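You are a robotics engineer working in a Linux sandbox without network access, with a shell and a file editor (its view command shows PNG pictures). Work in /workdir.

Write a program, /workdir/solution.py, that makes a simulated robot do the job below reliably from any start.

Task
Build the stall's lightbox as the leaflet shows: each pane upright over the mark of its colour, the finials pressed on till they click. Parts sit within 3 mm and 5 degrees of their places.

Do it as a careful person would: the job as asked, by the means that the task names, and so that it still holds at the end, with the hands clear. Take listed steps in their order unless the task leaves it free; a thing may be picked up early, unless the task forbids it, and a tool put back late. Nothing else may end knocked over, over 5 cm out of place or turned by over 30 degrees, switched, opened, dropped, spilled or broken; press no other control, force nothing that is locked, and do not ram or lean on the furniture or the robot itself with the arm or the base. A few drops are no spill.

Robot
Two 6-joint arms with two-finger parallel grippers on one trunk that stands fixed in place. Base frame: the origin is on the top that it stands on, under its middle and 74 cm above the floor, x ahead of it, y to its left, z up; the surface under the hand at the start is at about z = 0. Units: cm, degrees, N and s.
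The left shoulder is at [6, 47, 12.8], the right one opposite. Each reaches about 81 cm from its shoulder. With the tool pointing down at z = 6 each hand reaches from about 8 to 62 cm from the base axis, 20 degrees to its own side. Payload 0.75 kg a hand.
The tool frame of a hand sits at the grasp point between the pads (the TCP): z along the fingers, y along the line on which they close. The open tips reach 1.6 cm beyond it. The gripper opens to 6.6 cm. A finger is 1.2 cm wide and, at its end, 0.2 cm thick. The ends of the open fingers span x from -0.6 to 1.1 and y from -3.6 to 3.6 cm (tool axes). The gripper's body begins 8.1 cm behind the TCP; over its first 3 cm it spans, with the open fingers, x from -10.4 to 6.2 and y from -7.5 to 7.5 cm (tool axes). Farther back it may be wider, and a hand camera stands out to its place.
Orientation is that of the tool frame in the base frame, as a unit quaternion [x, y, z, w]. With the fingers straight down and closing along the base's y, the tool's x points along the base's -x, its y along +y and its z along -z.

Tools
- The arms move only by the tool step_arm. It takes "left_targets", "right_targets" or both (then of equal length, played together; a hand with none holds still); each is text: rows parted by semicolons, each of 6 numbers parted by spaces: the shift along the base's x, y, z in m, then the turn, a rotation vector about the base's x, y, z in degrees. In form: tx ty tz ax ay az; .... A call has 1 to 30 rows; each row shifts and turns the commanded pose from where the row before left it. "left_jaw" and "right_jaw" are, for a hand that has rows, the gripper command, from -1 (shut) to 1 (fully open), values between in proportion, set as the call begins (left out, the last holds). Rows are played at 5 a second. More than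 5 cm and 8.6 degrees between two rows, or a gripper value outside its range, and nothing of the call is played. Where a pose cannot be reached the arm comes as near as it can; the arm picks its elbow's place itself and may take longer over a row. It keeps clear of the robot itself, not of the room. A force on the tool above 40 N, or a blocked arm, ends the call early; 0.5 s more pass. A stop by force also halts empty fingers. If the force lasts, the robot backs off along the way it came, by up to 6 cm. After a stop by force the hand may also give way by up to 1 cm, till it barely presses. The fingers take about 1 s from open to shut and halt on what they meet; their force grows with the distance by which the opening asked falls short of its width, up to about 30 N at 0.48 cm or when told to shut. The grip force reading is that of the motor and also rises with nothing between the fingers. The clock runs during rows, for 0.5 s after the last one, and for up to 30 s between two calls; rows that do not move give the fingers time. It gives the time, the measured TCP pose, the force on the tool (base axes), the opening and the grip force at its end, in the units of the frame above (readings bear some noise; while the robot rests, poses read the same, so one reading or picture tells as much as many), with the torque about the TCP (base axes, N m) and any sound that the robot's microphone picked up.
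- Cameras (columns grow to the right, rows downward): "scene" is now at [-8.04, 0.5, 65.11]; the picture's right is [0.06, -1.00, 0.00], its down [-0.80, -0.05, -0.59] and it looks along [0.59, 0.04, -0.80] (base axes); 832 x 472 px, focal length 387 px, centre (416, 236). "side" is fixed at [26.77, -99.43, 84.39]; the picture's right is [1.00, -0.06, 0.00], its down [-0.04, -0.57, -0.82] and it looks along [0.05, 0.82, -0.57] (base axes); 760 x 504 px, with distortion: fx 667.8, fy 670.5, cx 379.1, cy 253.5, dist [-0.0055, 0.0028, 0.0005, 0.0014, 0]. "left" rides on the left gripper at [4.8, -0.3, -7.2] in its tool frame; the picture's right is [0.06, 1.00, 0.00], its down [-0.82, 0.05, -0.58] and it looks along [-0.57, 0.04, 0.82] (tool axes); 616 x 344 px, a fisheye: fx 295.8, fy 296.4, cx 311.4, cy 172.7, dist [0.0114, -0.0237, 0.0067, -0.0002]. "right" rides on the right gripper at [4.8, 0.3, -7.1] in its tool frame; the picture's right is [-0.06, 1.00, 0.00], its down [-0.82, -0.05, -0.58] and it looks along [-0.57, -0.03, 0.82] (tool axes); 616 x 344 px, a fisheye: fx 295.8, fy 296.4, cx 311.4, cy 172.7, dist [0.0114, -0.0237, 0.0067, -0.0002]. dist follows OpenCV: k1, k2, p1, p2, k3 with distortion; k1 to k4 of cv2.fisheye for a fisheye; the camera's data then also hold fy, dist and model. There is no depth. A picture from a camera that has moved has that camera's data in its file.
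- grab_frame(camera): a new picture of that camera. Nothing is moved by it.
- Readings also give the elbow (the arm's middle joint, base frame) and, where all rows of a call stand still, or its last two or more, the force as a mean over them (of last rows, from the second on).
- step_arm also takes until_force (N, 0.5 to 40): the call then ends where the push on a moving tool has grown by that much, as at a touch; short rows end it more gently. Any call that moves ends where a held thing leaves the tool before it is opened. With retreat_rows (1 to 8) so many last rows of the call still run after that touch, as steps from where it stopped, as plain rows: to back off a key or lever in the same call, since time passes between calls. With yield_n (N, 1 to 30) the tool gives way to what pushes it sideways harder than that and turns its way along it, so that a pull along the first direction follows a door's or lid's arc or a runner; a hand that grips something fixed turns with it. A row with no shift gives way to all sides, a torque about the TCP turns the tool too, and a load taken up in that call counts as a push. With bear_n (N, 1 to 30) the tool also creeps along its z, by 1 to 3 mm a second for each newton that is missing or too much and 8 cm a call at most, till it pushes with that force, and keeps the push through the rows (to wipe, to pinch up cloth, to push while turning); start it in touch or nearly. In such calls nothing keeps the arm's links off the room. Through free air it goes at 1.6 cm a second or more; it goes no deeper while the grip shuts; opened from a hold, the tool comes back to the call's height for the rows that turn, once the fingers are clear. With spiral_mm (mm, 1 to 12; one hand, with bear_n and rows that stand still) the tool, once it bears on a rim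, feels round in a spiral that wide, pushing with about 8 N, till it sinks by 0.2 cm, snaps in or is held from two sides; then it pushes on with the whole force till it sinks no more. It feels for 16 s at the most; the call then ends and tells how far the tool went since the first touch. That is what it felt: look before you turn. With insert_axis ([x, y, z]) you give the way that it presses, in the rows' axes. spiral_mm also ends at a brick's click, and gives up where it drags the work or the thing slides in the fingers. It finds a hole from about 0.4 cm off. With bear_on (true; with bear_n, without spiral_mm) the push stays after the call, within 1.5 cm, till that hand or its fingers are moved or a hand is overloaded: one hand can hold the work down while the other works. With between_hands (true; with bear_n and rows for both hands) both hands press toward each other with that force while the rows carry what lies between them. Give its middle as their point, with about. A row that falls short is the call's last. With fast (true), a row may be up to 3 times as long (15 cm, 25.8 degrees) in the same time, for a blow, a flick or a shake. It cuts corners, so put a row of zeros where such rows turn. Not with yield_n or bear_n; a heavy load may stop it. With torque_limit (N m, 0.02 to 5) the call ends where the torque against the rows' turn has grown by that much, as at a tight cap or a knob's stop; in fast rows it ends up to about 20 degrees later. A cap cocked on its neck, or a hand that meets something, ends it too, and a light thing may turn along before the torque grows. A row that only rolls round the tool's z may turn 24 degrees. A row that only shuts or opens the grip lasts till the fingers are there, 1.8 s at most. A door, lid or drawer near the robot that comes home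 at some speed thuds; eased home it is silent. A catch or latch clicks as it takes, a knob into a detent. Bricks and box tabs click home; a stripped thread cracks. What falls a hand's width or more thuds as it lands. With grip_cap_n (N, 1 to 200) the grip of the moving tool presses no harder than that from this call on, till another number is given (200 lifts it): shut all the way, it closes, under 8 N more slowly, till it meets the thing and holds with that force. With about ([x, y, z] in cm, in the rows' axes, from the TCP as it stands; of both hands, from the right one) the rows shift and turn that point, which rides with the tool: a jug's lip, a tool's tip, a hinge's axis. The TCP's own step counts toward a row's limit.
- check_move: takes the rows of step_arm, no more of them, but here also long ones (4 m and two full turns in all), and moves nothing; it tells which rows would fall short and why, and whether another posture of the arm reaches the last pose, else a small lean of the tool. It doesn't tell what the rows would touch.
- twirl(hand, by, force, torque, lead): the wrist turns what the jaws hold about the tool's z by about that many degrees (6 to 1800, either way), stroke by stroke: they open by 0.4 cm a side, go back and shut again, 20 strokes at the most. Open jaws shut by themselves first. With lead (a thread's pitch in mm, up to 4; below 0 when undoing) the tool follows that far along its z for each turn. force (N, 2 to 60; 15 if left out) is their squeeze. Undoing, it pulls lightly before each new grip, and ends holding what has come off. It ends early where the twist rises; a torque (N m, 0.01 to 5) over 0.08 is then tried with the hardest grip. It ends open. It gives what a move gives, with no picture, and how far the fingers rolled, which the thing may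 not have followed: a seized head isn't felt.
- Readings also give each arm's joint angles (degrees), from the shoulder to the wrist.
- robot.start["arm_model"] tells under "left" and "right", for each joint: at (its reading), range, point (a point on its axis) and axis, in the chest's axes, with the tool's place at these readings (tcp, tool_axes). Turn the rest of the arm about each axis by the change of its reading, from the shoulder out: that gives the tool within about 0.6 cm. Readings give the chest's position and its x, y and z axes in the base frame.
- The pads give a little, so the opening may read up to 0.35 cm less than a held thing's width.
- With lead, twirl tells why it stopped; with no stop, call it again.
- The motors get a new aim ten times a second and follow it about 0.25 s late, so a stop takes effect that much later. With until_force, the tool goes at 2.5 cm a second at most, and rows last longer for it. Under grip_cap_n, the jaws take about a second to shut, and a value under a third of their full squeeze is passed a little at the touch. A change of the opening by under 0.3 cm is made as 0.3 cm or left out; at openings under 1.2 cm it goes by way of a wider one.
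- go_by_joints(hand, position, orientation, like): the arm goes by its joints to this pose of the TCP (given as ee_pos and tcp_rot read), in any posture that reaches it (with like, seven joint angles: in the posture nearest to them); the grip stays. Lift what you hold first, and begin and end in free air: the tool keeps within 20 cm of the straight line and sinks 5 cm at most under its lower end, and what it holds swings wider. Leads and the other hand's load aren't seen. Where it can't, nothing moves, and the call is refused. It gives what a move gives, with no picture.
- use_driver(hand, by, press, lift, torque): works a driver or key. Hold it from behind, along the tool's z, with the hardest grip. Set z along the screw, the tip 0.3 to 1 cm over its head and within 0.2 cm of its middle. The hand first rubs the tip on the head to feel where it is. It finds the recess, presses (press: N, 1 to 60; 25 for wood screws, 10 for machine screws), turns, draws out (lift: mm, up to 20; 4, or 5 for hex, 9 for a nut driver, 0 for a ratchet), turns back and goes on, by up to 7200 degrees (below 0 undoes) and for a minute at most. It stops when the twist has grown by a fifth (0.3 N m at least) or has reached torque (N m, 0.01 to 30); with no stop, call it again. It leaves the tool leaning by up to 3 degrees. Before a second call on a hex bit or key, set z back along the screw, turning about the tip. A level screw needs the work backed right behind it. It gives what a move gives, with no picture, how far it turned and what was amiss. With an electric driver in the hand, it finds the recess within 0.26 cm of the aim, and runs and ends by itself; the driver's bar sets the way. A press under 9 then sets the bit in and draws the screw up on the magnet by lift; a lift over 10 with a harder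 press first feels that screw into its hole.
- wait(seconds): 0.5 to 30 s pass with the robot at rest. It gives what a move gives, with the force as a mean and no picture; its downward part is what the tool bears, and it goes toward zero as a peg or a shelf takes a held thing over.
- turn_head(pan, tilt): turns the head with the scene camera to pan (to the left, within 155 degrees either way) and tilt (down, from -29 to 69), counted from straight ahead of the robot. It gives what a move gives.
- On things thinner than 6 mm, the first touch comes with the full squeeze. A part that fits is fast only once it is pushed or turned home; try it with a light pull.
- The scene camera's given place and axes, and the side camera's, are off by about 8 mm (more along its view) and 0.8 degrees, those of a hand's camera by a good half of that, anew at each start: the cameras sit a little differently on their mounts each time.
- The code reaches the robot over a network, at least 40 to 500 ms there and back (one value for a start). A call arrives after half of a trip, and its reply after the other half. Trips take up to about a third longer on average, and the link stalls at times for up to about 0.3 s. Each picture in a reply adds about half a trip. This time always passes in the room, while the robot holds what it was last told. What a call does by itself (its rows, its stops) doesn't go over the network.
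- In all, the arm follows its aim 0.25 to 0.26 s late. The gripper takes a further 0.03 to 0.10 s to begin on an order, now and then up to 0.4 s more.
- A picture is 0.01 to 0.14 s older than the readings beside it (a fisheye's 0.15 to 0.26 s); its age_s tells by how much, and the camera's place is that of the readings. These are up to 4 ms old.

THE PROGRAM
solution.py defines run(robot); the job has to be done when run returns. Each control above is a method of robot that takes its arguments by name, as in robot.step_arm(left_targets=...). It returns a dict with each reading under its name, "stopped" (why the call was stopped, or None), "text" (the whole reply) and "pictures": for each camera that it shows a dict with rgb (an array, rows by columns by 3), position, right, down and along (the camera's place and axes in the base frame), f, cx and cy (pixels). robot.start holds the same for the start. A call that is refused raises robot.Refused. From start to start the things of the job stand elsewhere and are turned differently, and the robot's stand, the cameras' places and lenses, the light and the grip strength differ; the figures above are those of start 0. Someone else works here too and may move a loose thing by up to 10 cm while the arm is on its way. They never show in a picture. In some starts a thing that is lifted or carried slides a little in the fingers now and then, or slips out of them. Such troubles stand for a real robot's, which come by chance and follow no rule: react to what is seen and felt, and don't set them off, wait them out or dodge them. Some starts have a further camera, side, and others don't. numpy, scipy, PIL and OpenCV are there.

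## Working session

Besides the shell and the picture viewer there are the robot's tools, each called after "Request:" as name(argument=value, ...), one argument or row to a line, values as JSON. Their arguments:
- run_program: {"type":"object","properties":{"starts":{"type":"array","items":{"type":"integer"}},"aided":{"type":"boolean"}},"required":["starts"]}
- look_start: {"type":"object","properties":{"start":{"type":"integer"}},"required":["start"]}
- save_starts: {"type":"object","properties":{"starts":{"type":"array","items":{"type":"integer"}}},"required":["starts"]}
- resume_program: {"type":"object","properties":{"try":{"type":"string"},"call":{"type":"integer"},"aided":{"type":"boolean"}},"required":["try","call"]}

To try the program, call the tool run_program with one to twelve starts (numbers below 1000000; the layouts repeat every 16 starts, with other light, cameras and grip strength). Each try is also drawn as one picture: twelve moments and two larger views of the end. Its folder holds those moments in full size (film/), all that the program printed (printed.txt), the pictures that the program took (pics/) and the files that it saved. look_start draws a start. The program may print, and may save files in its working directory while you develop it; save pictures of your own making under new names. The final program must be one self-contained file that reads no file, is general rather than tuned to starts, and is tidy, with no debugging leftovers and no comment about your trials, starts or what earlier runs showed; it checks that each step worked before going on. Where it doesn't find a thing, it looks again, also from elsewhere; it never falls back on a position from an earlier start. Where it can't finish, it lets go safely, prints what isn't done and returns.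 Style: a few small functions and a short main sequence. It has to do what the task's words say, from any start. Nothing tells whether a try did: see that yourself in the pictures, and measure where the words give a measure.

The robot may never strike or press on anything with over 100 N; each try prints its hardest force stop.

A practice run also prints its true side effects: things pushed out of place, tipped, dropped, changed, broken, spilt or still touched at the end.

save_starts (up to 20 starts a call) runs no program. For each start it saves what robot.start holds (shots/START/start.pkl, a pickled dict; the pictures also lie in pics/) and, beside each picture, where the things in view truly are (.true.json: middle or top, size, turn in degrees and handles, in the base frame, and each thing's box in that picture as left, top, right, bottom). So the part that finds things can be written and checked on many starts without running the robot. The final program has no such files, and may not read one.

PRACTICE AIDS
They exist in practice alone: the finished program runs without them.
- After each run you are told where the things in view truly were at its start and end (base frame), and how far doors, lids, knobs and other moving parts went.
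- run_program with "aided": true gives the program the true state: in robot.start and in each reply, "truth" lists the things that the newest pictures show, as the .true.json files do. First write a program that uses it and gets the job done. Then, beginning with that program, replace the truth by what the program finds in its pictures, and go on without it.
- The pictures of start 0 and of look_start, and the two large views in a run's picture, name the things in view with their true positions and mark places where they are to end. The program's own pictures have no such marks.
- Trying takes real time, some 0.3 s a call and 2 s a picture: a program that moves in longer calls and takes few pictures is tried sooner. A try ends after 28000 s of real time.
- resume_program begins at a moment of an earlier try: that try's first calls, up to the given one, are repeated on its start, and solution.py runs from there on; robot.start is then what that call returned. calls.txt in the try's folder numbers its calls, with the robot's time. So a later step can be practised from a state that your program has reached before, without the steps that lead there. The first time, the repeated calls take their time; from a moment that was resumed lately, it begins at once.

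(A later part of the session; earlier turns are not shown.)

View /workdir/m0.png

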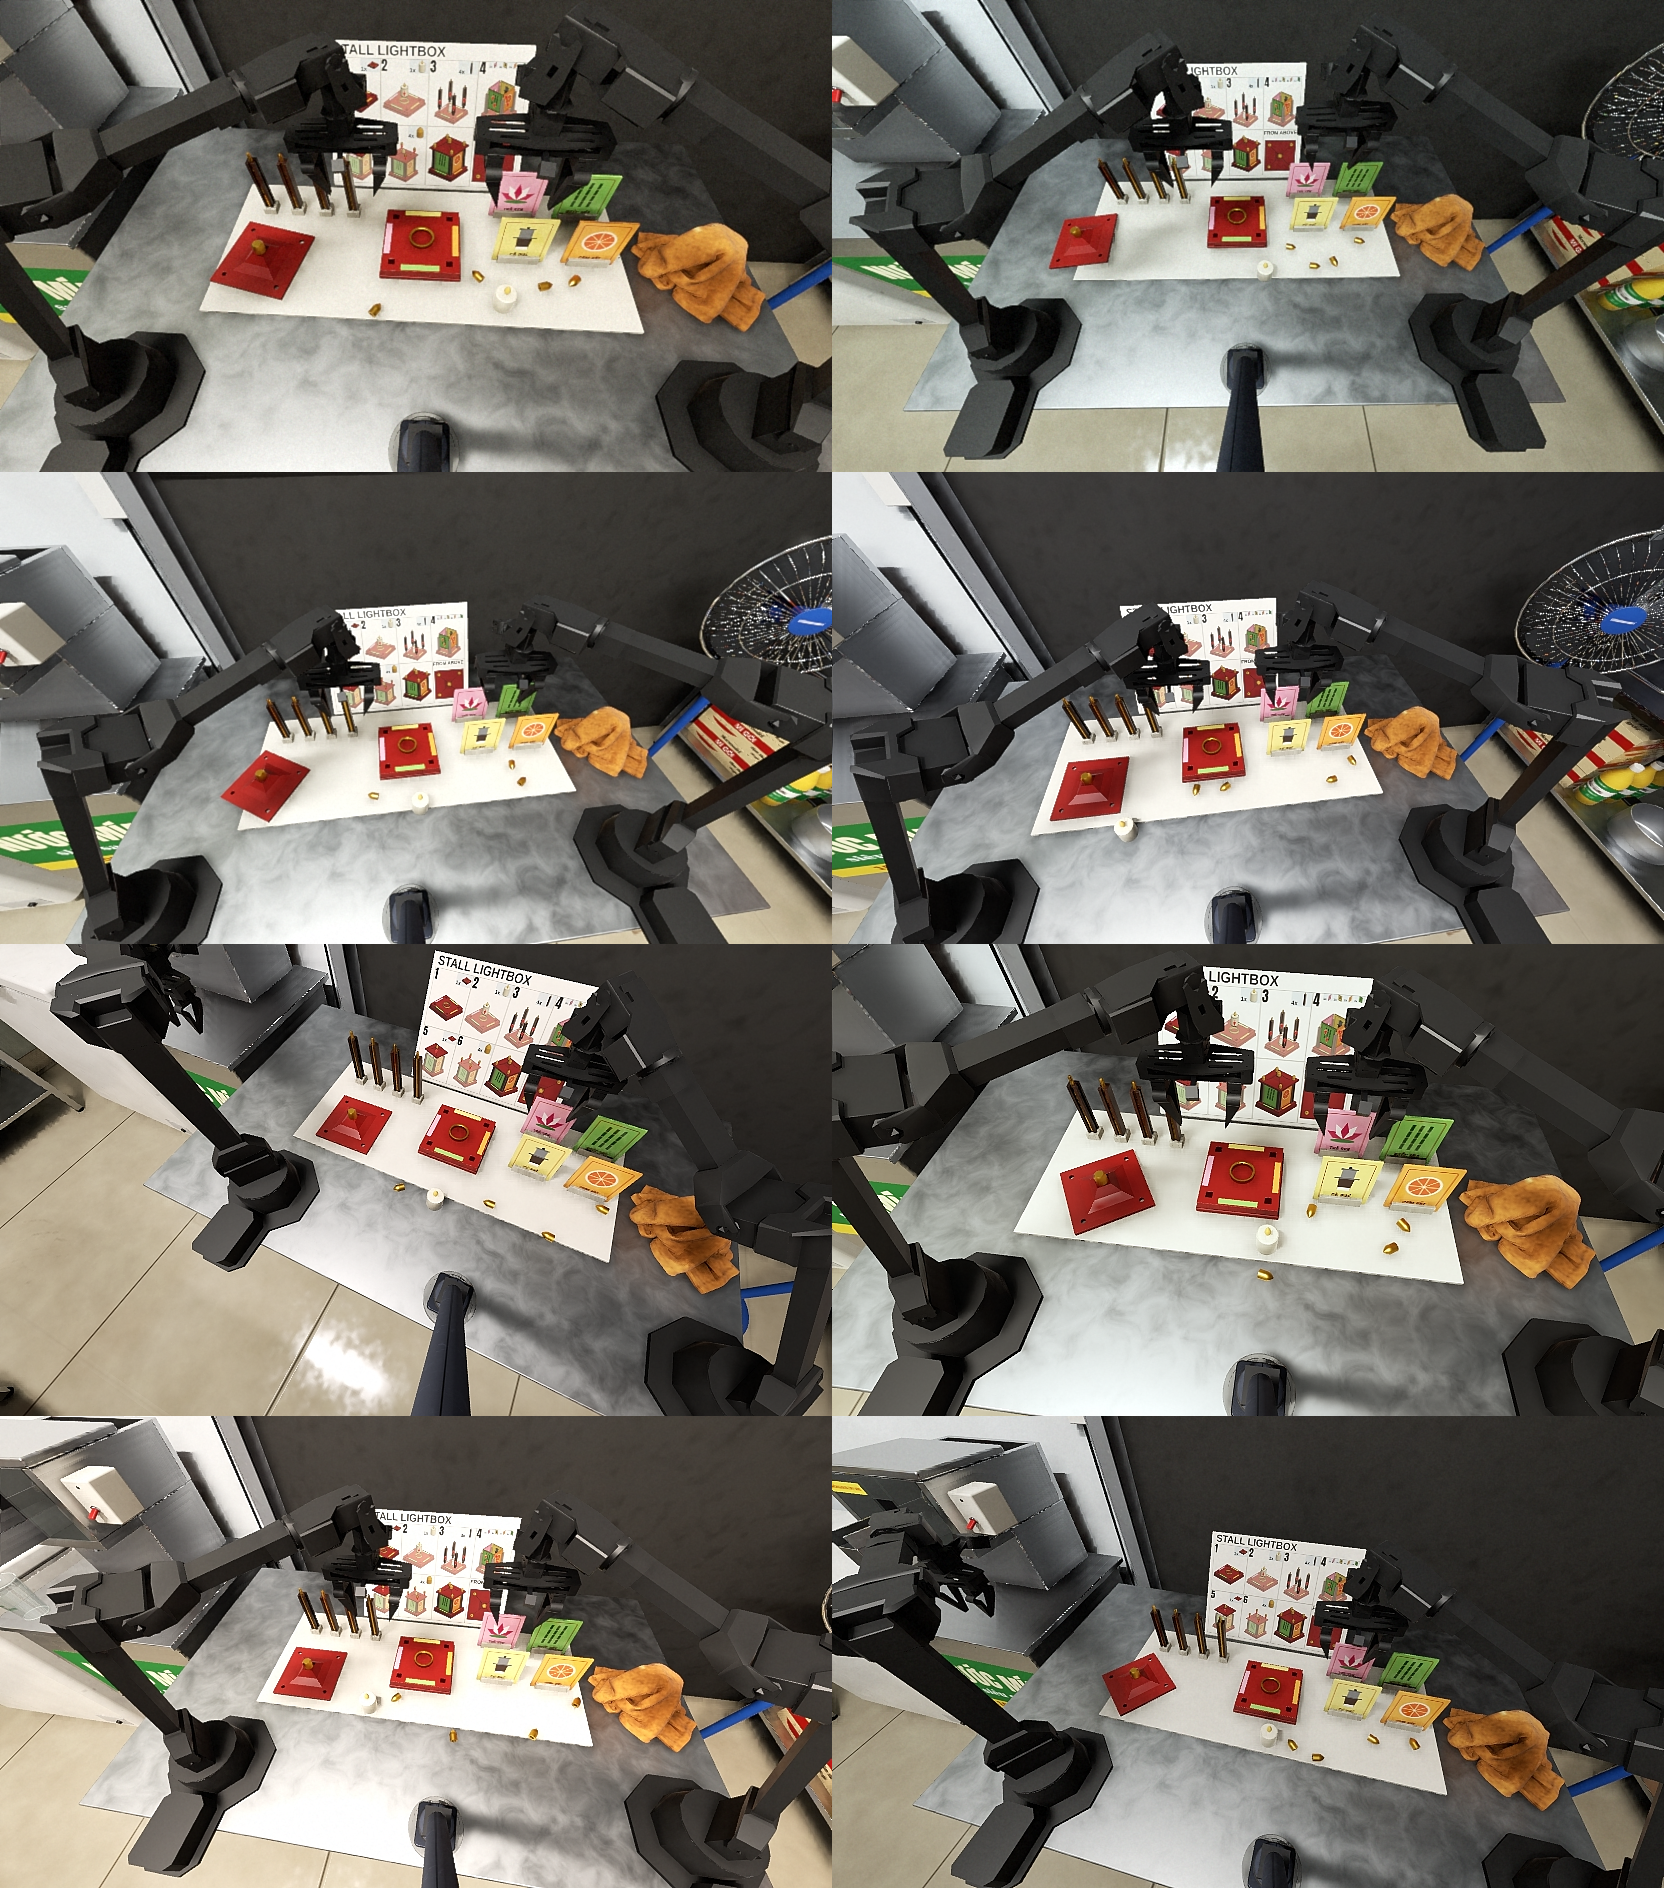

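View /workdir/m1.png

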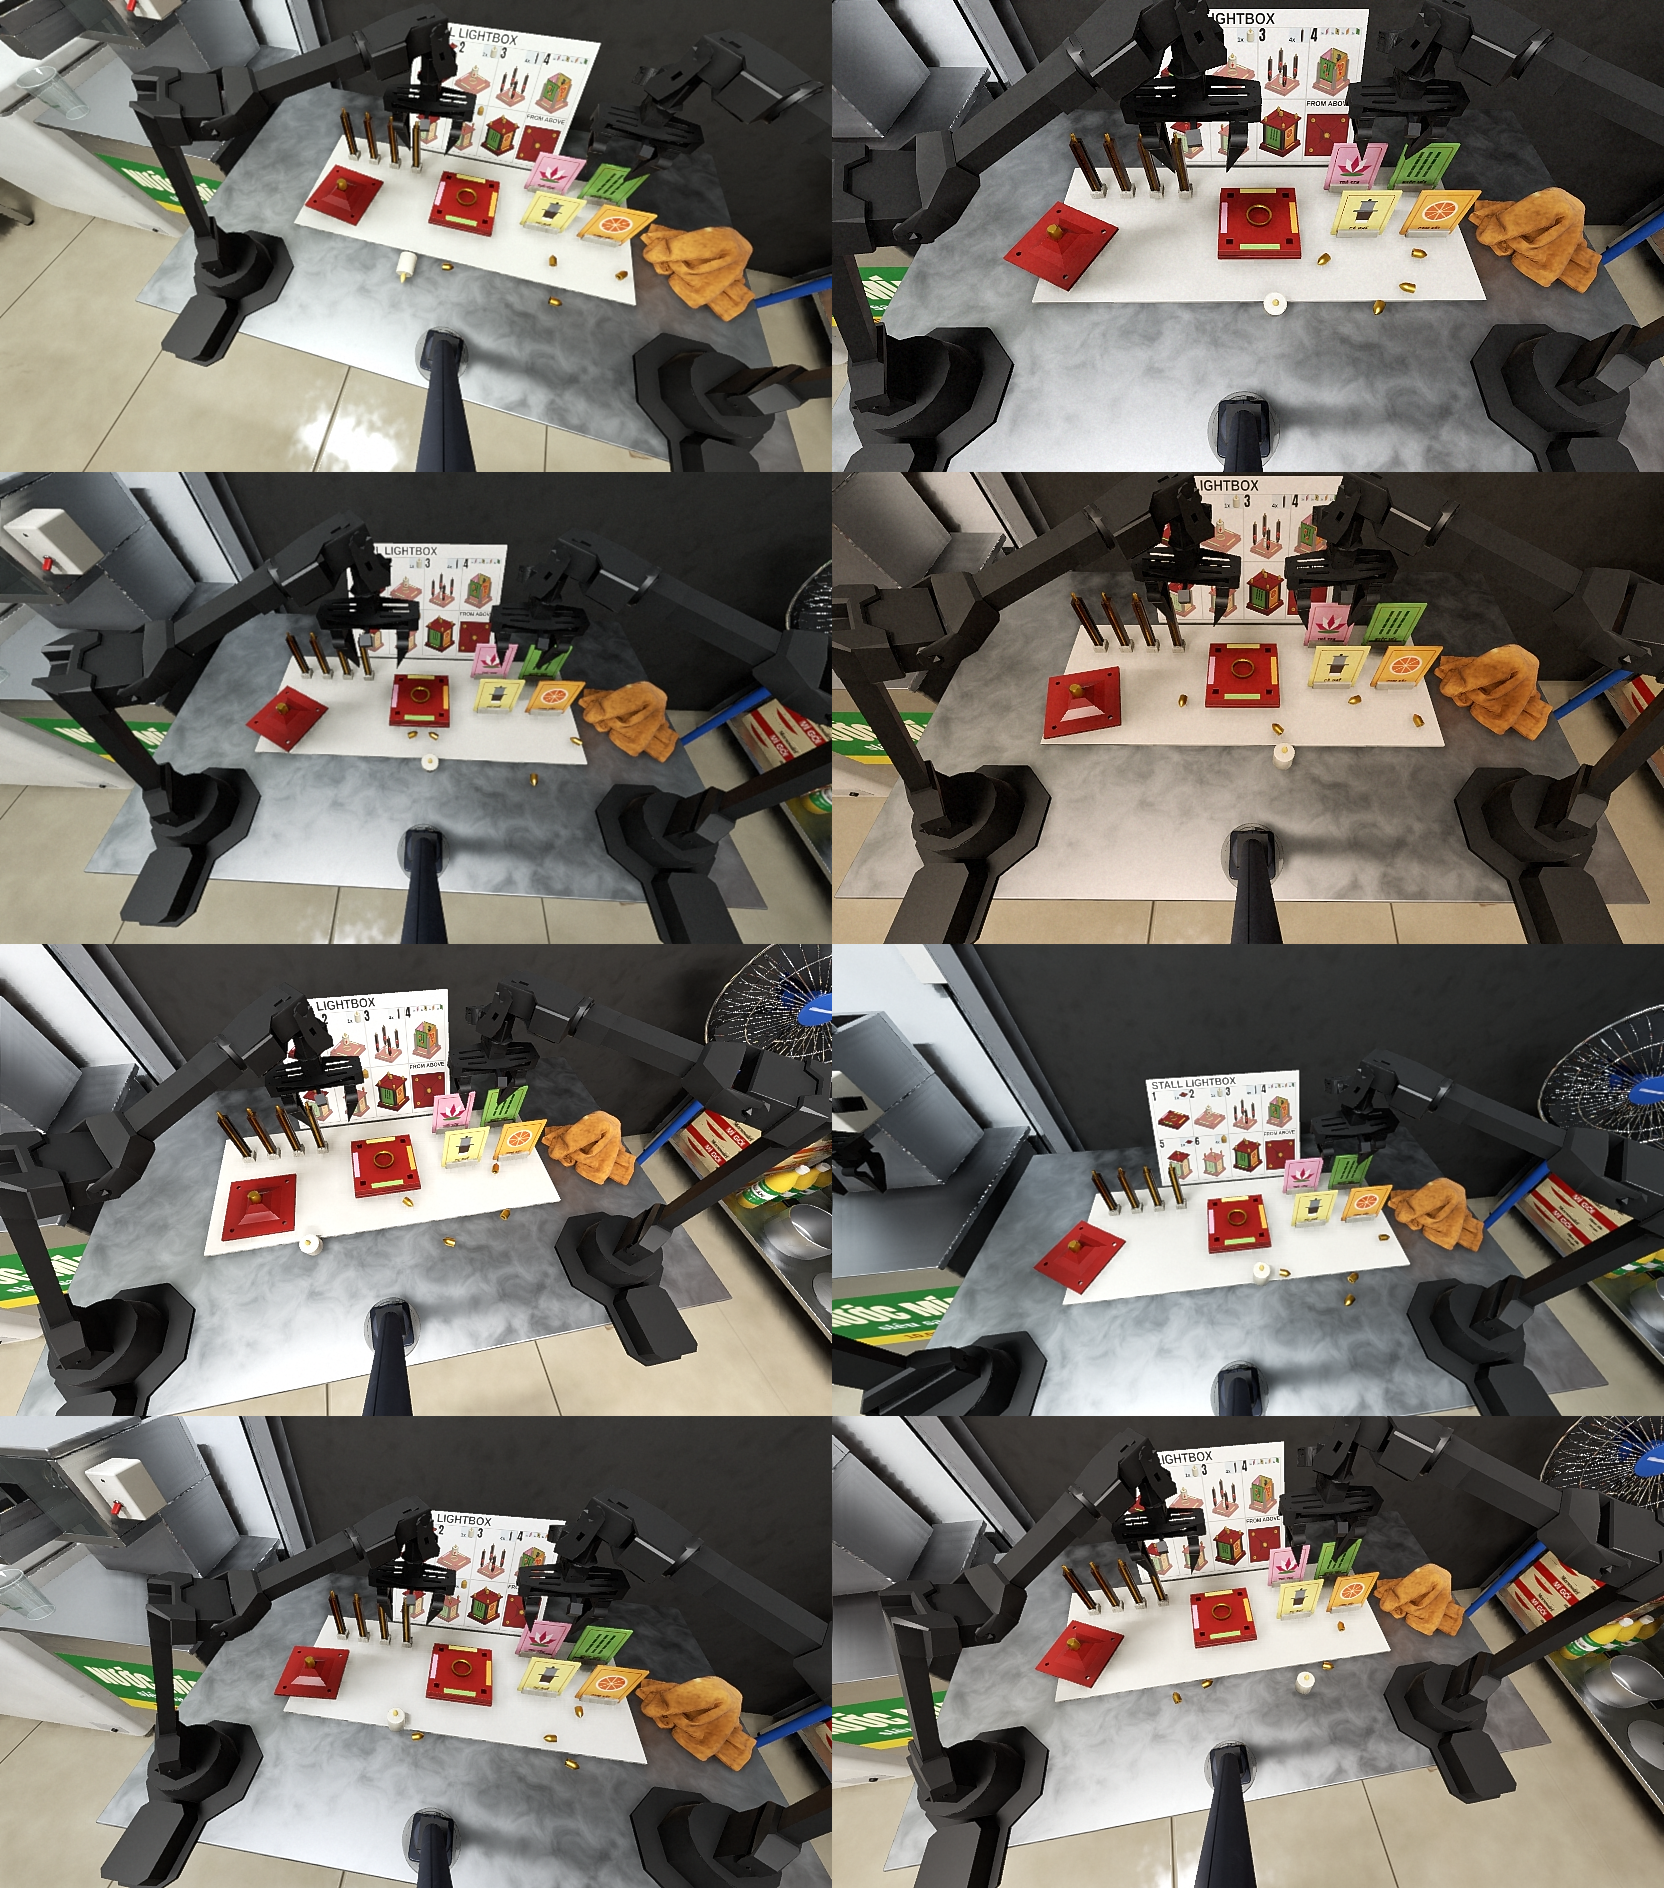

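```bash
cd /workdir; python3 -c "
import cv2,numpy as np
a=cv2.imread('shots/13/pics/000_scene.png')[115:245,305:480]
b=cv2.imread('shots/0/pics/000_left.png'); c=cv2.imread('shots/9/pics/000_left.png')
a=cv2.resize(a,None,fx=5,fy=5,interpolation=cv2.INTER_CUBIC)
cv2.imwrite('v.png',a)
cv2.imwrite('v2.png',np.vstack([cv2.resize(cv2.rotate(x,cv2.ROTATE_180),None,fx=2,fy=2,interpolation=cv2.INTER_CUBIC) for x in (b,c)]))
"
```

```text
(no output)
```

View /workdir/v.png

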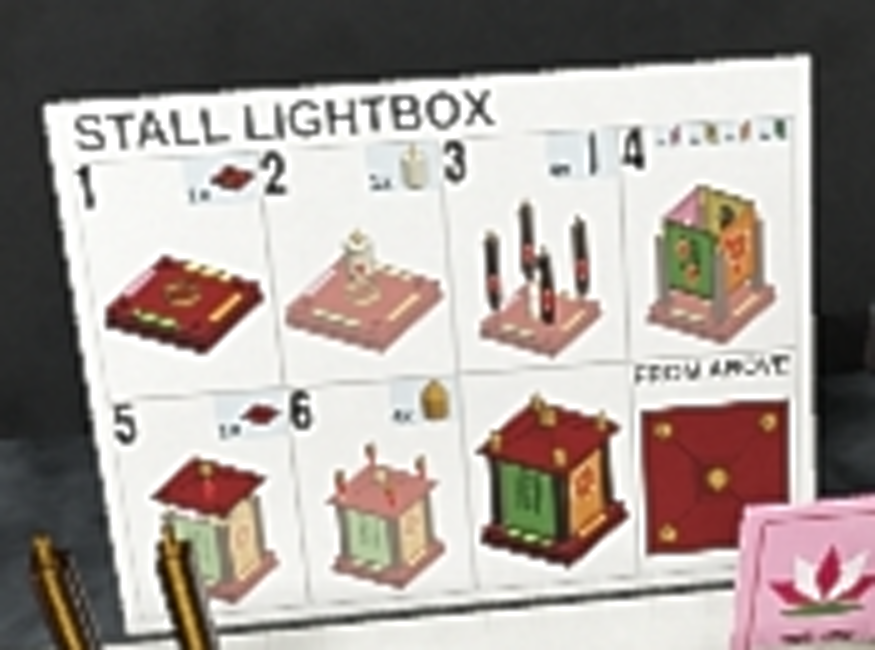

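View /workdir/v2.png

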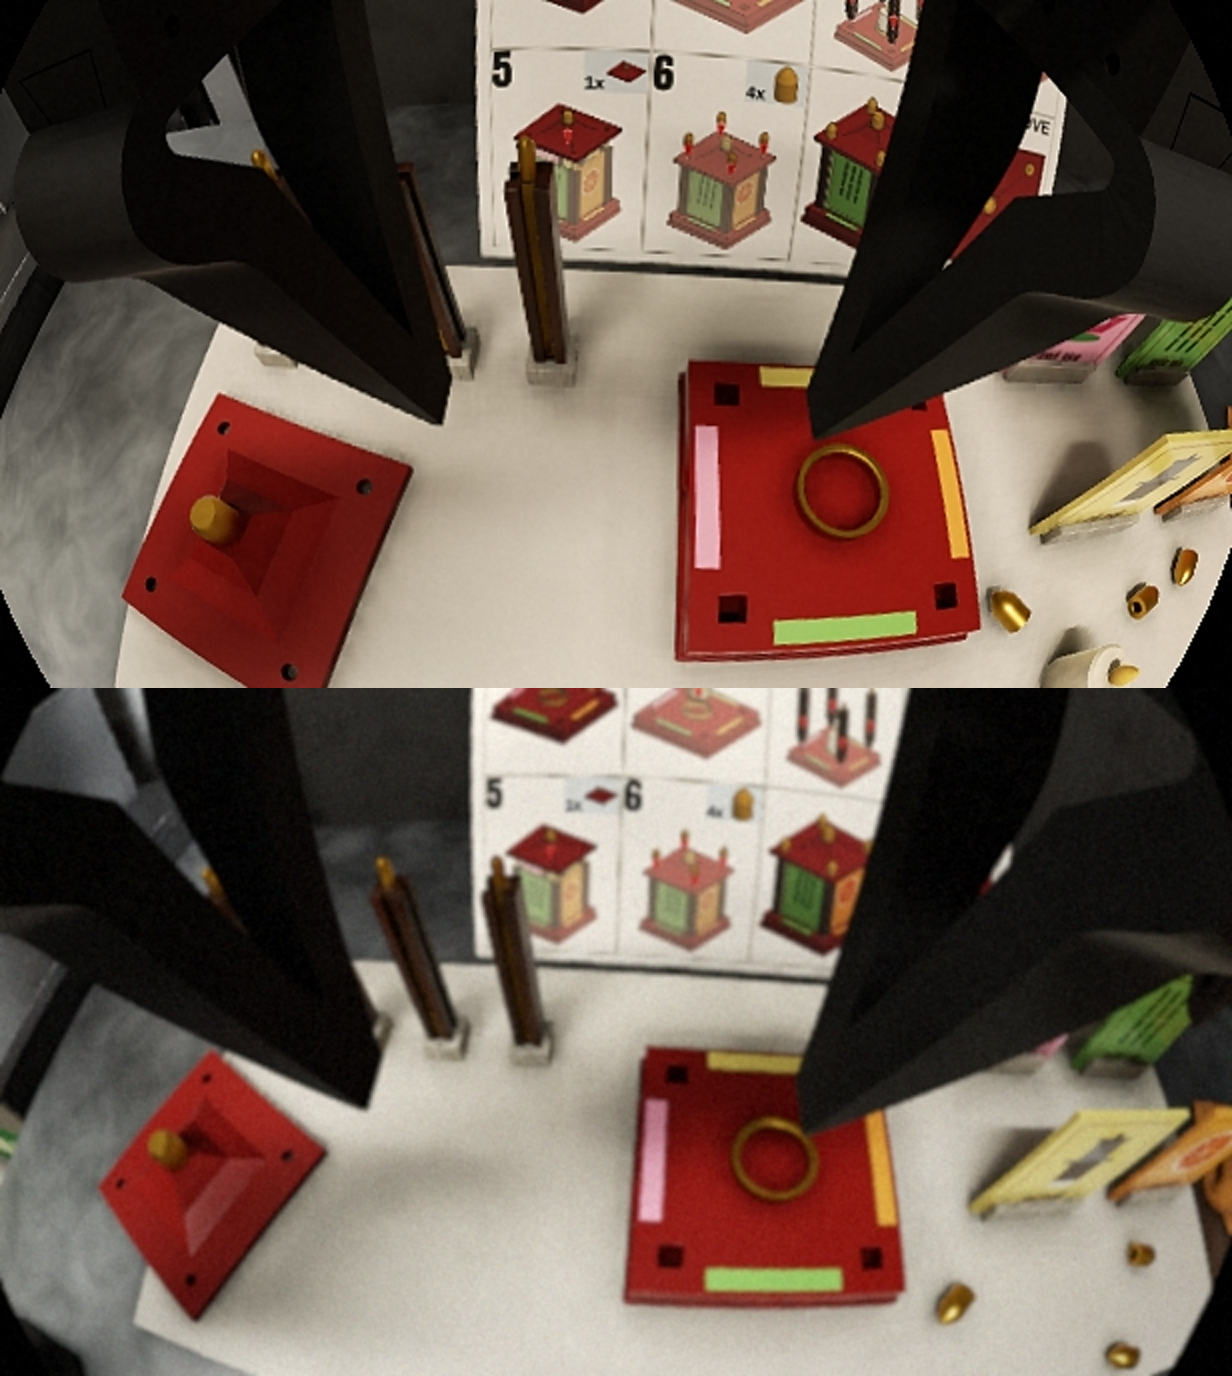

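Request:
look_start(
  start=13,
)

```text
time_s: 0.0
left_ee_pos: [36.94, 66.25, 26.05]
left_tcp_rot: [-0.003, 1.0, -0.006, -0.012]
left_force: [0.0, -0.8, 0.0]
left_torque: [-0.01, 0.0, 0.0]
left_finger_gap: 6.6
left_gripper_force: 0.1
left_joint angles: [-31.8, 2.4, 0.0, 81.0, -0.1, 98.3, -31.6]
left_elbow: [12.12, 50.8, 42.5]
right_ee_pos: [33.14, -25.49, 25.46]
right_tcp_rot: [-0.003, 1.0, -0.006, -0.008]
right_force: [0.8, -0.1, 0.0]
right_torque: [-0.03, -0.02, 0.01]
right_finger_gap: 6.6
right_gripper_force: 0.0
right_joint angles: [38.4, -1.6, 0.0, 86.9, 0.1, 95.8, 38.1]
right_elbow: [9.99, -43.8, 43.02]
chest position: [0.02, 0.0, 12.8]
chest axes: [[1.0, 0.0004, 0.0], [-0.0004, 1.0, 0.0], [0.0, 0.0, 1.0]]
head pan, tilt: [-7.4, 47.5]
pictures: runs/002_start13/pics/000_scene.png, runs/002_start13/pics/000_right.png, runs/002_start13/pics/000_left.png, runs/002_start13/pics/000_side.png
```

View /workdir/runs/002_start13/pics/000_side.png

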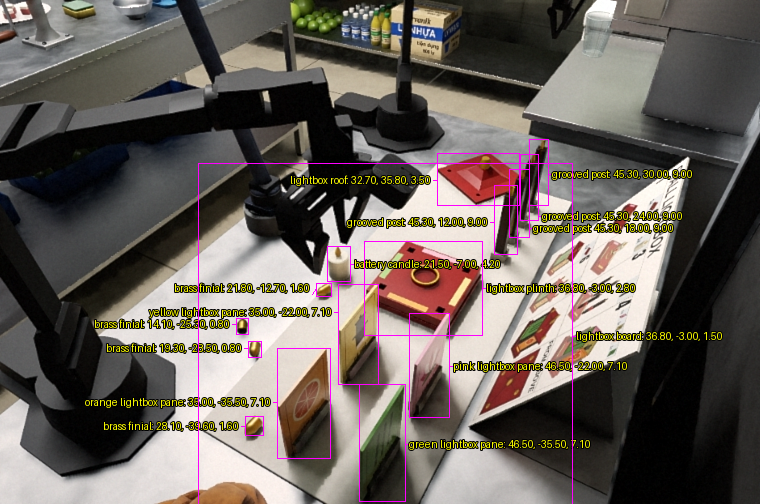

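```bash
cd /workdir; ls runs runs/*; cat shots/0/pics/000_left.true.json | head -c 1500; python3 -c "import mujoco" ; pip list 2>/dev/null; free -g; which gcc g++ cc
```

```text
runs:
002_start13

runs/002_start13:
pics
{"time_s": 0.0, "things": [{"name": "green lightbox pane", "centre": [46.5, -30.5, 7.1], "size": [10.0, 0.4, 12.5], "yaw": -90.0, "tilt": 2, "foot_top_z": [0.8, 13.3], "box": [-18, 155, 59, 214]}, {"name": "orange lightbox pane", "centre": [35.0, -30.5, 7.1], "size": [10.0, 0.4, 12.5], "yaw": -90.0, "tilt": 2, "foot_top_z": [0.8, 13.3], "box": [-19, 84, 39, 129]}, {"name": "yellow lightbox pane", "centre": [35.0, -17.0, 7.1], "size": [10.0, 0.4, 12.5], "yaw": -90.0, "tilt": 2, "foot_top_z": [0.8, 13.3], "box": [-12, 73, 102, 135]}, {"name": "pink lightbox pane", "centre": [46.5, -17.0, 7.1], "size": [10.0, 0.4, 12.5], "yaw": -90.0, "tilt": 2, "foot_top_z": [0.8, 13.3], "box": [43, 158, 116, 190]}, {"name": "grooved post", "centre": [45.3, 35.0, 9.0], "size": [1.8, 1.8, 16.1], "yaw": -180.0, "tilt": 0, "foot_top_z": [0.9, 17.0]}, {"name": "grooved post", "centre": [45.3, 29.0, 9.0], "size": [1.8, 1.8, 16.1], "yaw": 90.0, "tilt": 0, "foot_top_z": [0.9, 17.0], "box": [458, 231, 494, 274]}, {"name": "grooved post", "centre": [45.3, 23.0, 9.0], "size": [1.8, 1.8, 16.1], "yaw": -180.0, "tilt": 0, "foot_top_z": [0.9, 17.0], "box": [380, 165, 421, 265]}, {"name": "grooved post", "centre": [45.3, 17.0, 9.0], "size": [1.8, 1.8, 16.1], "yaw": 90.0, "tilt": 0, "foot_top_z": [0.9, 17.0], "box": [330, 162, 366, 277]}, {"name": "battery candle", "centre": [24.9, -13.4, 4.2], "size": [3.8, 3.8, 6.7], "yaw": -102.0, "tilt": 0, "foot_top_z": [0.8, 7.5], "box": [37, -33, 107, 35]}, {"name": "li               total        used        free      shared  buff/cache   available
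Mem:               3           0           3           0           0           3
Swap:              0           0           0which: no gcc in (/usr/local/sbin:/usr/local/bin:/usr/sbin:/usr/bin:/sbin:/bin)
which: no g++ in (/usr/local/sbin:/usr/local/bin:/usr/sbin:/usr/bin:/sbin:/bin)
which: no cc in (/usr/local/sbin:/usr/local/bin:/usr/sbin:/usr/bin:/sbin:/bin)
```

```bash
mkdir -p /workdir/dev; cd /workdir; cat > dev/base0.py <<'E'
import numpy as np, pickle, time
from scipy.spatial.transform import Rotation as Rot
LOG=[]
def keep(tag,r):
    d={k:v for k,v in r.items() if k!='pictures'}
    d['pictures']={c:{k:v for k,v in p.items()} for c,p in r.get('pictures',{}).items()}
    LOG.append((tag,d)); return r
def dump():
    pickle.dump(LOG,open('log.pkl','wb'))
DOWN=np.diag([-1.,1,-1])
def Rz(a): return Rot.from_euler('z',a,degrees=True).as_matrix()
def Ry(a): return Rot.from_euler('y',a,degrees=True).as_matrix()
def Rx(a): return Rot.from_euler('x',a,degrees=True).as_matrix()
class Arm:
    def __init__(s,robot,h):
        s.robot=robot; s.h=h; s.read(robot.start); s.cp=s.p.copy(); s.cR=s.R.copy()
    def read(s,r):
        s.p=np.array(r[s.h+'_ee_pos'],float); s.R=Rot.from_quat(r[s.h+'_tcp_rot']).as_matrix(); s.r=r
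    def go(s,p,R=None,jaw=None,step=3.0,turn=7.0,rest=0,tag='',**kw):
        p=np.array(p,float); R=s.cR if R is None else R
        d=p-s.cp; w=Rot.from_matrix(R@s.cR.T).as_rotvec(degrees=True)
        n=max(1,int(np.ceil(max(np.linalg.norm(d)/step,np.linalg.norm(w)/turn))))
        rows=[' '.join('%.6f'%v for v in np.r_[d/n/100,w/n])]*n+['0 0 0 0 0 0']*rest
        while rows:
            a={s.h+'_targets':'; '.join(rows[:30])}; rows=rows[30:]
            if jaw is not None: a[s.h+'_jaw']=jaw
            t=time.time()
            r=keep(tag,s.robot.step_arm(**a,**kw)); s.read(r)
        s.cp=p; s.cR=R
        print(tag,s.h,'t',r['time_s'],'err',np.round(s.p-p,2),np.round(Rot.from_matrix(s.R@R.T).as_rotvec(degrees=True),1),'F',r[s.h+'_force'],'gap',r[s.h+'_finger_gap'],r['stopped'],list(r['pictures']),'real %.1f'%(time.time()-t))
        return r
    def look(s,tag=''):
        t=time.time()
        r=keep(tag,s.robot.grab_frame(camera=s.h)); print('look',tag,'%.1f'%(time.time()-t)); return r
E
cat dev/base0.py > solution.py; cat >> solution.py <<'E'
def run(robot):
    keep('start',robot.start)
    L=Arm(robot,'left'); R=Arm(robot,'right')
    r=R.go([28,-25,28],DOWN,tag='park'); print(r['text']); print(r.keys())
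    r=L.go([45.3,17,22],DOWN,tag='post top'); r=L.look('post top'); print(r['text'],r.keys())
    L.go([43,17,19.5],DOWN,tag='post top2'); L.look()
    L.go([38,17,22],Ry(-30)@DOWN,tag='a'); 
    L.go([40,20,11],Ry(-40)@DOWN,tag='post side'); L.look()
    L.go([40,20,5],Ry(-40)@DOWN,tag='post foot'); L.look()
    L.go([36,14,22],DOWN,tag='up')
    L.go([33,2,14],Ry(25)@DOWN,tag='plinth'); L.look()
    L.go([30,7,7],Ry(20)@DOWN,tag='socket'); L.look()
    L.go([36,6,24],DOWN,tag='up')
    L.go([46,2,22],Ry(-25)@DOWN,tag='leaf'); L.look()
    L.go([30,20,24],DOWN,tag='up')
    L.go([30,33,14],Ry(20)@DOWN,tag='roof'); L.look()
    L.go([24,12,14],DOWN,tag='up')
    L.go([21,9.6,5],DOWN,tag='finial'); L.look()
    L.go([21,9.6,5],DOWN,jaw=-1,rest=5,tag='finial shut'); L.look()
    L.go([24,20,22],DOWN,tag='up')
    R.go([22,-13.4,14],DOWN,tag='candle'); R.look()
    R.go([22,-21.8,14],DOWN,tag='candle'); 
    R.go([24,-23.8,5],DOWN,tag='finial'); R.look()
    R.go([24,-21.8,22],DOWN,tag='up'); 
    R.go([33,-17,17],DOWN,tag='pane'); R.look()
    dump()
E
```

```text
(no output)
```

Request:
run_program(
  starts=[0],
  aided=true,
)

```text
start 0: the program ran to its end; ended at 52 s after 35 calls; force stops 0; side effects: none; picture: runs/003_start0/film.png
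truly, at the start (base frame, cm): green lightbox pane middle [46.5, -30.5, 7.1], turned -90.0 degrees; orange lightbox pane middle [35.0, -30.5, 7.1], turned -90.0 degrees; yellow lightbox pane middle [35.0, -17.0, 7.1], turned -90.0 degrees; pink lightbox pane middle [46.5, -17.0, 7.1], turned -90.0 degrees; grooved post middle [45.3, 35.0, 9.0], turned -180.0 degrees; grooved post middle [45.3, 29.0, 9.0], turned 90.0 degrees; grooved post middle [45.3, 23.0, 9.0], turned -180.0 degrees; grooved post middle [45.3, 17.0, 9.0], turned 90.0 degrees; battery candle middle [24.9, -13.4, 4.2], turned -102.0 degrees; lightbox roof middle [32.4, 33.0, 3.5], turned 78.0 degrees; brass finial middle [30.4, -8.9, 1.6], turned 132.0 degrees; brass finial middle [22.4, 9.6, 1.6], turned 58.0 degrees; brass finial middle [28.8, -21.8, 1.6], turned 16.0 degrees; brass finial middle [30.0, -27.1, 1.6], turned -136.0 degrees; lightbox plinth middle [36.8, 2.0, 2.8], turned -90.0 degrees; lightbox board middle [36.8, 2.0, 1.5], turned -90.0 degrees
truly, at the end (base frame, cm): green lightbox pane middle [46.5, -30.5, 7.1], turned -90.0 degrees; orange lightbox pane middle [35.0, -30.5, 7.1], turned -90.0 degrees; yellow lightbox pane middle [35.0, -17.0, 7.1], turned -90.0 degrees; pink lightbox pane middle [46.5, -17.0, 7.1], turned -90.0 degrees; grooved post middle [45.3, 35.0, 9.0], turned -180.0 degrees; grooved post middle [45.3, 29.0, 9.0], turned 90.0 degrees; grooved post middle [45.3, 23.0, 9.0], turned -180.0 degrees; grooved post middle [45.3, 17.0, 9.0], turned 90.0 degrees; battery candle middle [24.9, -13.4, 4.2], turned -102.0 degrees; lightbox roof middle [32.4, 33.0, 3.5], turned 78.0 degrees; brass finial middle [30.4, -8.9, 1.6], turned 132.0 degrees; brass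 finial middle [22.4, 9.6, 1.6], turned 58.0 degrees; brass finial middle [28.8, -21.8, 1.6], turned 16.0 degrees; brass finial middle [30.0, -27.1, 1.6], turned -136.0 degrees; lightbox plinth middle [36.8, 2.0, 2.8], turned -90.0 degrees; lightbox board middle [36.8, 2.0, 1.5], turned -90.0 degrees
ght_elbow', "right joints allow a turn about the tool's z of", 'chest position', 'chest axes', 'head pan, tilt', 'truth', 'pictures'])
post top left t 3.7 err [-0.21  0.15 -0.07] [0.1 0.3 0.5] F [-2.4, 3.7, -1.9] gap 6.6 None [] real 1.3
look post top 0.9
taken dict_keys(['stopped', 'text', 'taken', 'truth', 'pictures'])
post top2 left t 5.8 err [ 0.31 -0.02 -0.86] [0.5 0.9 0. ] F [3.7, -2.8, 0.3] gap 6.6 None [] real 1.0
look  0.9
a left t 8.3 err [ 0.15 -0.24 -0.31] [ 0.1  0.7 -0.2] F [1.4, -2.1, 0.8] gap 6.6 None [] real 1.4
post side left t 10.1 err [-0.29 -0.2   0.81] [-0.7 -0.1 -0.9] F [0.0, -0.8, 0.8] gap 6.6 None [] real 1.2
look  0.8
post foot left t 12.0 err [-0.09 -0.17  0.67] [-0.6 -0.4 -0.5] F [0.6, -0.4, 0.8] gap 6.6 None [] real 1.0
look  0.9
up left t 14.9 err [-0.3   0.08  0.04] [ 0.1 -0.5  0. ] F [-1.7, 2.8, -0.9] gap 6.6 None [] real 1.6
plinth left t 16.8 err [0.18 0.19 0.01] [ 0.1 -0.5  0.6] F [-2.5, 3.4, -0.8] gap 6.6 None [] real 1.2
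look  0.8
socket left t 19.2 err [-0.01 -0.04 -0.61] [0.7 0.5 0.7] F [2.0, -1.6, -0.1] gap 6.6 None [] real 1.4
look  0.8
up left t 22.2 err [-0.06  0.01  0.  ] [0.3 0.1 0.5] F [-2.4, 3.0, -2.1] gap 6.6 None [] real 1.7
leaf left t 23.9 err [-2.53  1.2  -0.25] [ 0.3  6.4 -0.2] F [0.3, -0.6, -0.4] gap 6.6 None [] real 1.0
look  0.9
up left t 27.2 err [-2.13  0.86  0.47] [-0.2  5.8  0. ] F [2.1, -2.0, 0.8] gap 6.6 None [] real 1.8
roof left t 29.4 err [-2.49  0.99  1.08] [-0.8  5.3  0.8] F [0.2, 0.1, -0.4] gap 6.6 None [] real 1.3
look  0.9
up left t 32.5 err [-2.78  1.42  0.41] [0.  6.3 0.2] F [-1.3, 1.6, -0.4] gap 6.6 None [] real 1.7
finial left t 34.2 err [-2.51  1.45  0.98] [-0.5  5.3 -0.1] F [0.3, -0.3, 1.1] gap 6.6 None [] real 1.0
look  0.8
finial shut left t 37.7 err [-2.52  1.45  0.86] [-0.5  5.3  0. ] F [-0.2, -0.3, 0.8] gap 0.0 None [] real 1.9
look  0.8
up left t 40.7 err [-2.93  1.07  0.06] [0.7 6.4 0. ] F [-1.2, -0.6, -1.8] gap 0.0 None [] real 1.5
candle right t 43.0 err [-0.06 -0.15  0.71] [ 0.8 -0.3  0.1] F [0.6, -0.5, 0.5] gap 6.6 None [] real 1.5
look  0.8
candle right t 45.2 err [-0.06  0.1   0.19] [ 0.1  0.  -0.2] F [0.9, 1.8, -0.6] gap 6.6 None [] real 1.0
finial right t 46.9 err [-0.2  -0.2   0.61] [ 0.8 -0.5 -0.1] F [-0.2, -0.3, 0.8] gap 6.6 None [] real 1.1
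look  0.9
up right t 49.6 err [-0.07 -0.21 -0.21] [-0.3  0.6  0. ] F [0.1, -0.3, -1.2] gap 6.6 None [] real 1.4
pane right t 51.3 err [-0.58 -0.23  0.14] [ 0.   0.3 -0.2] F [-1.0, -1.7, -0.6] gap 6.6 None [] real 1.1
look  0.8
```

```bash
cd /workdir; ls runs/003_start0 runs/003_start0/pics | head -60; head -c 2500 runs/003_start0/printed.txt; cat runs/003_start0/calls.txt | cut -c1-200 | head -8; python3 -c "
import pickle
L=pickle.load(open('runs/003_start0/log.pkl','rb'))
for t,r in L:
    if t=='leaf': print(r['text'][:900])
print(L[3][1]['truth'])
" | cut -c1-1500
```

```text
runs/003_start0:
calls.txt
film
film.png
log.pkl
pics
printed.txt
solution.py

runs/003_start0/pics:
000_left.json
000_left.png
000_right.json
000_right.png
000_scene.json
000_scene.png
000_side.json
000_side.png
003_left.json
003_left.png
006_left.json
006_left.png
009_left.json
009_left.png
012_left.json
012_left.png
015_left.json
015_left.png
018_left.json
018_left.png
022_left.json
022_left.png
026_left.json
026_left.png
029_left.json
029_left.png
032_left.json
032_left.png
036_right.json
036_right.png
040_right.json
040_right.png
043_right.json
043_right.png
park right t 1.8 err [-0.27  0.28  0.18] [ 0.1  0.3 -0.5] F [1.3, 1.6, 1.3] gap 6.6 None [] real 1.2
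time_s: 1.8
left_ee_pos: [32.91, 12.95, 22.69]
left_tcp_rot: [0.003, 1.0, 0.009, -0.005]
left_force: [0.6, -0.3, 0.0]
left_torque: [0.0, 0.06, -0.01]
left_finger_gap: 6.6
left_gripper_force: 0.1
left_joint angles: [51.8, 15.9, 0.0, 69.1, -0.1, 96.2, 51.4]
left_elbow: [14.61, 36.0, 40.01]
right_ee_pos: [27.73, -24.72, 28.18]
right_tcp_rot: [0.004, 1.0, 0.001, -0.003]
right_force: [1.3, 1.6, 1.3]
right_torque: [-0.05, 0.0, -0.02]
right_finger_gap: 6.6
right_gripper_force: 0.0
right_joint angles: [45.6, -8.3, 0.0, 89.1, 0.3, 99.4, 46.0]
right_elbow: [7.09, -45.92, 43.3]
right joints allow a turn about the tool's z of: [130.0, -220.0]
chest position: [-0.02, 0.0, 12.8]
chest axes: [[1.0, 0.0, 0.0], [0.0, 1.0, 0.0], [0.0, 0.0, 1.0]]
head pan, tilt: [3.6, 53.5]
dict_keys(['stopped', 'text', 'time_s', 'left_ee_pos', 'left_tcp_rot', 'left_force', 'left_torque', 'left_finger_gap', 'left_gripper_force', 'left_joint angles', 'left_elbow', 'right_ee_pos', 'right_tcp_rot', 'right_force', 'right_torque', 'right_finger_gap', 'right_gripper_force', 'right_joint angles', 'right_elbow', "right joints allow a turn about the tool's z of", 'chest position', 'chest axes', 'head pan, tilt', 'truth', 'pictures'])
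post top left t 3.7 err [-0.21  0.15 -0.07] [0.1 0.3 0.5] F [-2.4, 3.7, -1.9] gap 6.6 None [] real 1.3
look post top 0.9
taken dict_keys(['stopped', 'text', 'taken', 'truth', 'pictures'])
post top2 left t 5.8 err [ 0.31 -0.02 -0.86] [0.5 0.9 0. ] F [3.7, -2.8, 0.3] gap 6.6 None [] real 1.0
look  0.9
a left t 8.3 err [ 0.15 -0.24 -0.31] [ 0.1  0.7 -0.2] F [1.4, -2.1, 0.8] gap 6.6 None [] real 1.4
post side left t 10.1 err [-0.29 -0.2   0.81] [-0.7 -0.1 -0.9] F [0.0, -0.8, 0.8] gap 6.6 None [] real 1.2
look  0.8
post foot left t 12.0 err [-0.09 -0.17  0.67] [-0.6 -0.4 -0.5] F [0.6, -0.4, 0.8] gap 6.6 None [] real 1.0
look  0.9
up left t 14.9 err [-0.3   0.08  0.04] [ 0.1 -0.5  0. ] F [-1.7, 2.8, -0.9] gap 6.6 None [] real 1.6
plinth left t 16.8 err [0.18 0.19 0.01] [ 0.1 -0.5  0.6] F [-2.5, 3.4, -0.8] gap 6.6 None [] real 1.2
look  0.8
socket left t 19.2 err [-0.01 -0.04 -0.61] [0.7 0.5 0.7] F [2.0, -1.6, -0.1] gap 6.6 None [] real 1.4
look  0.8
up left t 22.2 err [-0.06  0.01  0.  ] [0.3 0.1 0.5] F [-2.4, 3.0, -2.1] gap 6.6 None [] real 1.7
leaf left t 23.9 err [-2.53  1.2  -0.25] [ 0.3  6.4 -0.2] F [0.3, -0.6, -0.4] gap 6.6 None [] real 1.0
look  0.9
up left t 27.2 err [-1 1.8 s step_arm
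2 3.7 s step_arm
3 4.2 s grab_frame
4 5.8 s step_arm
5 6.2 s grab_frame
6 8.3 s step_arm
7 10.1 s step_arm
8 10.5 s grab_frame
time_s: 23.9
left_ee_pos: [43.47, 3.2, 21.75]
left_tcp_rot: [0.002, 0.987, 0.002, 0.162]
left_force: [0.3, -0.6, -0.4]
left_torque: [0.04, 0.05, 0.03]
left_finger_gap: 6.6
left_gripper_force: 0.0
left_joint angles: [54.7, 49.6, 0.0, 14.9, -15.8, 104.2, 49.0]
left_elbow: [21.38, 25.22, 27.69]
left hand out of reach, approached as far as the arm can: row 4 (row 4: the arm is stretched; short by 2.9 cm and 6.0 degrees)
right_ee_pos: [27.62, -24.86, 28.05]
right_tcp_rot: [0.004, 1.0, 0.001, -0.003]
right_force: [1.1, 0.9, 0.9]
right_torque: [0.01, 0.01, -0.02]
right_finger_gap: 6.6
right_gripper_force: 0.0
right_joint angles: [45.5, -8.6, 0.0, 89.6, 0.3, 99.3, 45.8]
right_elbow: [7.0, -46.0, 43.4]
left joints allow a turn about the tool's z of: [220.0, -120.0]
chest position: [-0.02, 0.0, 12.8]
chest axes: [[1.0, 0.0, 0.0], [0.0, 1.0, 0.0], [0.0, 0.0, 1.0]]
head pan, tilt: [3.6, 53.5]
[{'name': 'green lightbox pane', 'centre': [46.5, -30.5, 7.1], 'size': [10.0, 0.4, 12.5], 'yaw': -90.0, 'tilt': 2, 'foot_top_z': [0.8, 13.3]}, {'name': 'orange lightbox pane', 'centre': [35.0, -30.5, 7.1], 'size': [10.0, 0.4, 12.5], 'yaw': -90.0, 'tilt': 2, 'foot_top_z': [0.8, 13.3]}, {'name': 'yellow lightbox pane', 'centre': [35.0, -17.0, 7.1], 'size': [10.0, 0.4, 12.5], 'yaw': -90.0, 'tilt': 2, 'foot_top_z': [0.8, 13.3]}, {'name': 'pink lightbox pane', 'centre': [46.5, -17.0, 7.1], 'size': [10.0, 0.4, 12.5], 'yaw': -90.0, 'tilt': 2, 'foot_top_z': [0.8, 13.3]}, {'name': 'grooved post', 'centre': [45.3, 35.0, 9.0], 'size': [1.8, 1.8, 16.1], 'yaw': -180.0, 'tilt': 0, 'foot_top_z': [0.9, 17.0]}, {'name': 'grooved post', 'centre': [45.3, 29.0, 9.0], 'size': [1.8, 1.8, 16.1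], 'yaw': 90.0, 'tilt': 0, 'foot_top_z': [0.9, 17.0]}, {'name': 'grooved post', 'centre': [45.3, 23.0, 9.0], 'size': [1.8, 1.8, 16.1], 'yaw': -180.0, 'tilt': 0, 'foot_top_z': [0.9, 17.0]}, {'name': 'grooved post', 'centre': [45.3, 17.0, 9.0], 'size': [1.8, 1.8, 16.1], 'yaw': 90.0, 'tilt': 0, 'foot_top_z': [0.9, 17.0]}, {'name': 'battery candle', 'centre': [24.9, -13.4, 4.2], 'size': [3.8, 3.8, 6.7], 'yaw': -102.0, 'tilt': 0, 'foot_top_z': [0.8, 7.5]}, {'name': 'lightbox roof', 'centre': [32.4, 33.0, 3.5], 'size': [15.0, 15.0, 5.4], 'yaw': 78.0, 'tilt': 0, 'foot_top_z': [0.8, 6.2]}, {'name': 'brass finial', 'centre': [30.4, -8.9, 1.6], 'size': [1.7, 1.7, 2.6], 'yaw': 132.0, 'tilt': 89, 'foot_top_z': [0.8, 2.5]}
```

```bash
cd /workdir; cat > dev/mont.py <<'E'
import sys,cv2,numpy as np,glob
def mont(files,out,cols=2,scale=1.0,rot=True,crop=None):
    ims=[]
    for f in files:
        i=cv2.imread(f)
        if rot and ('left' in f.split('/')[-1] or 'right' in f.split('/')[-1]): i=cv2.rotate(i,cv2.ROTATE_180)
        if crop: i=i[crop[1]:crop[3],crop[0]:crop[2]]
        i=cv2.resize(i,None,fx=scale,fy=scale,interpolation=cv2.INTER_CUBIC)
        cv2.putText(i,f.split('/')[-1][:-4],(4,14),0,0.5,(0,255,255),1)
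        ims.append(i)
    h=max(i.shape[0] for i in ims); w=max(i.shape[1] for i in ims)
    ims=[np.pad(i,((0,h-i.shape[0]),(0,w-i.shape[1]),(0,0))) for i in ims]
    while len(ims)%cols: ims.append(np.zeros_like(ims[0]))
    cv2.imwrite(out,np.vstack([np.hstack(ims[i:i+cols]) for i in range(0,len(ims),cols)]))
if __name__=='__main__':
    import argparse
    a=argparse.ArgumentParser(); a.add_argument('f',nargs='+'); a.add_argument('-c',type=int,default=2); a.add_argument('-s',type=float,default=1); a.add_argument('-o',default='v.png'); a.add_argument('--crop',type=int,nargs=4); a.add_argument('--norot',action='store_true')
    a=a.parse_args(); mont(a.f,a.o,a.c,a.s,not a.norot,a.crop)
E
python3 dev/mont.py $(ls runs/003_start0/pics/*.png | grep -v 000_) -c 3 -s 1
```

```text
(no output)
```

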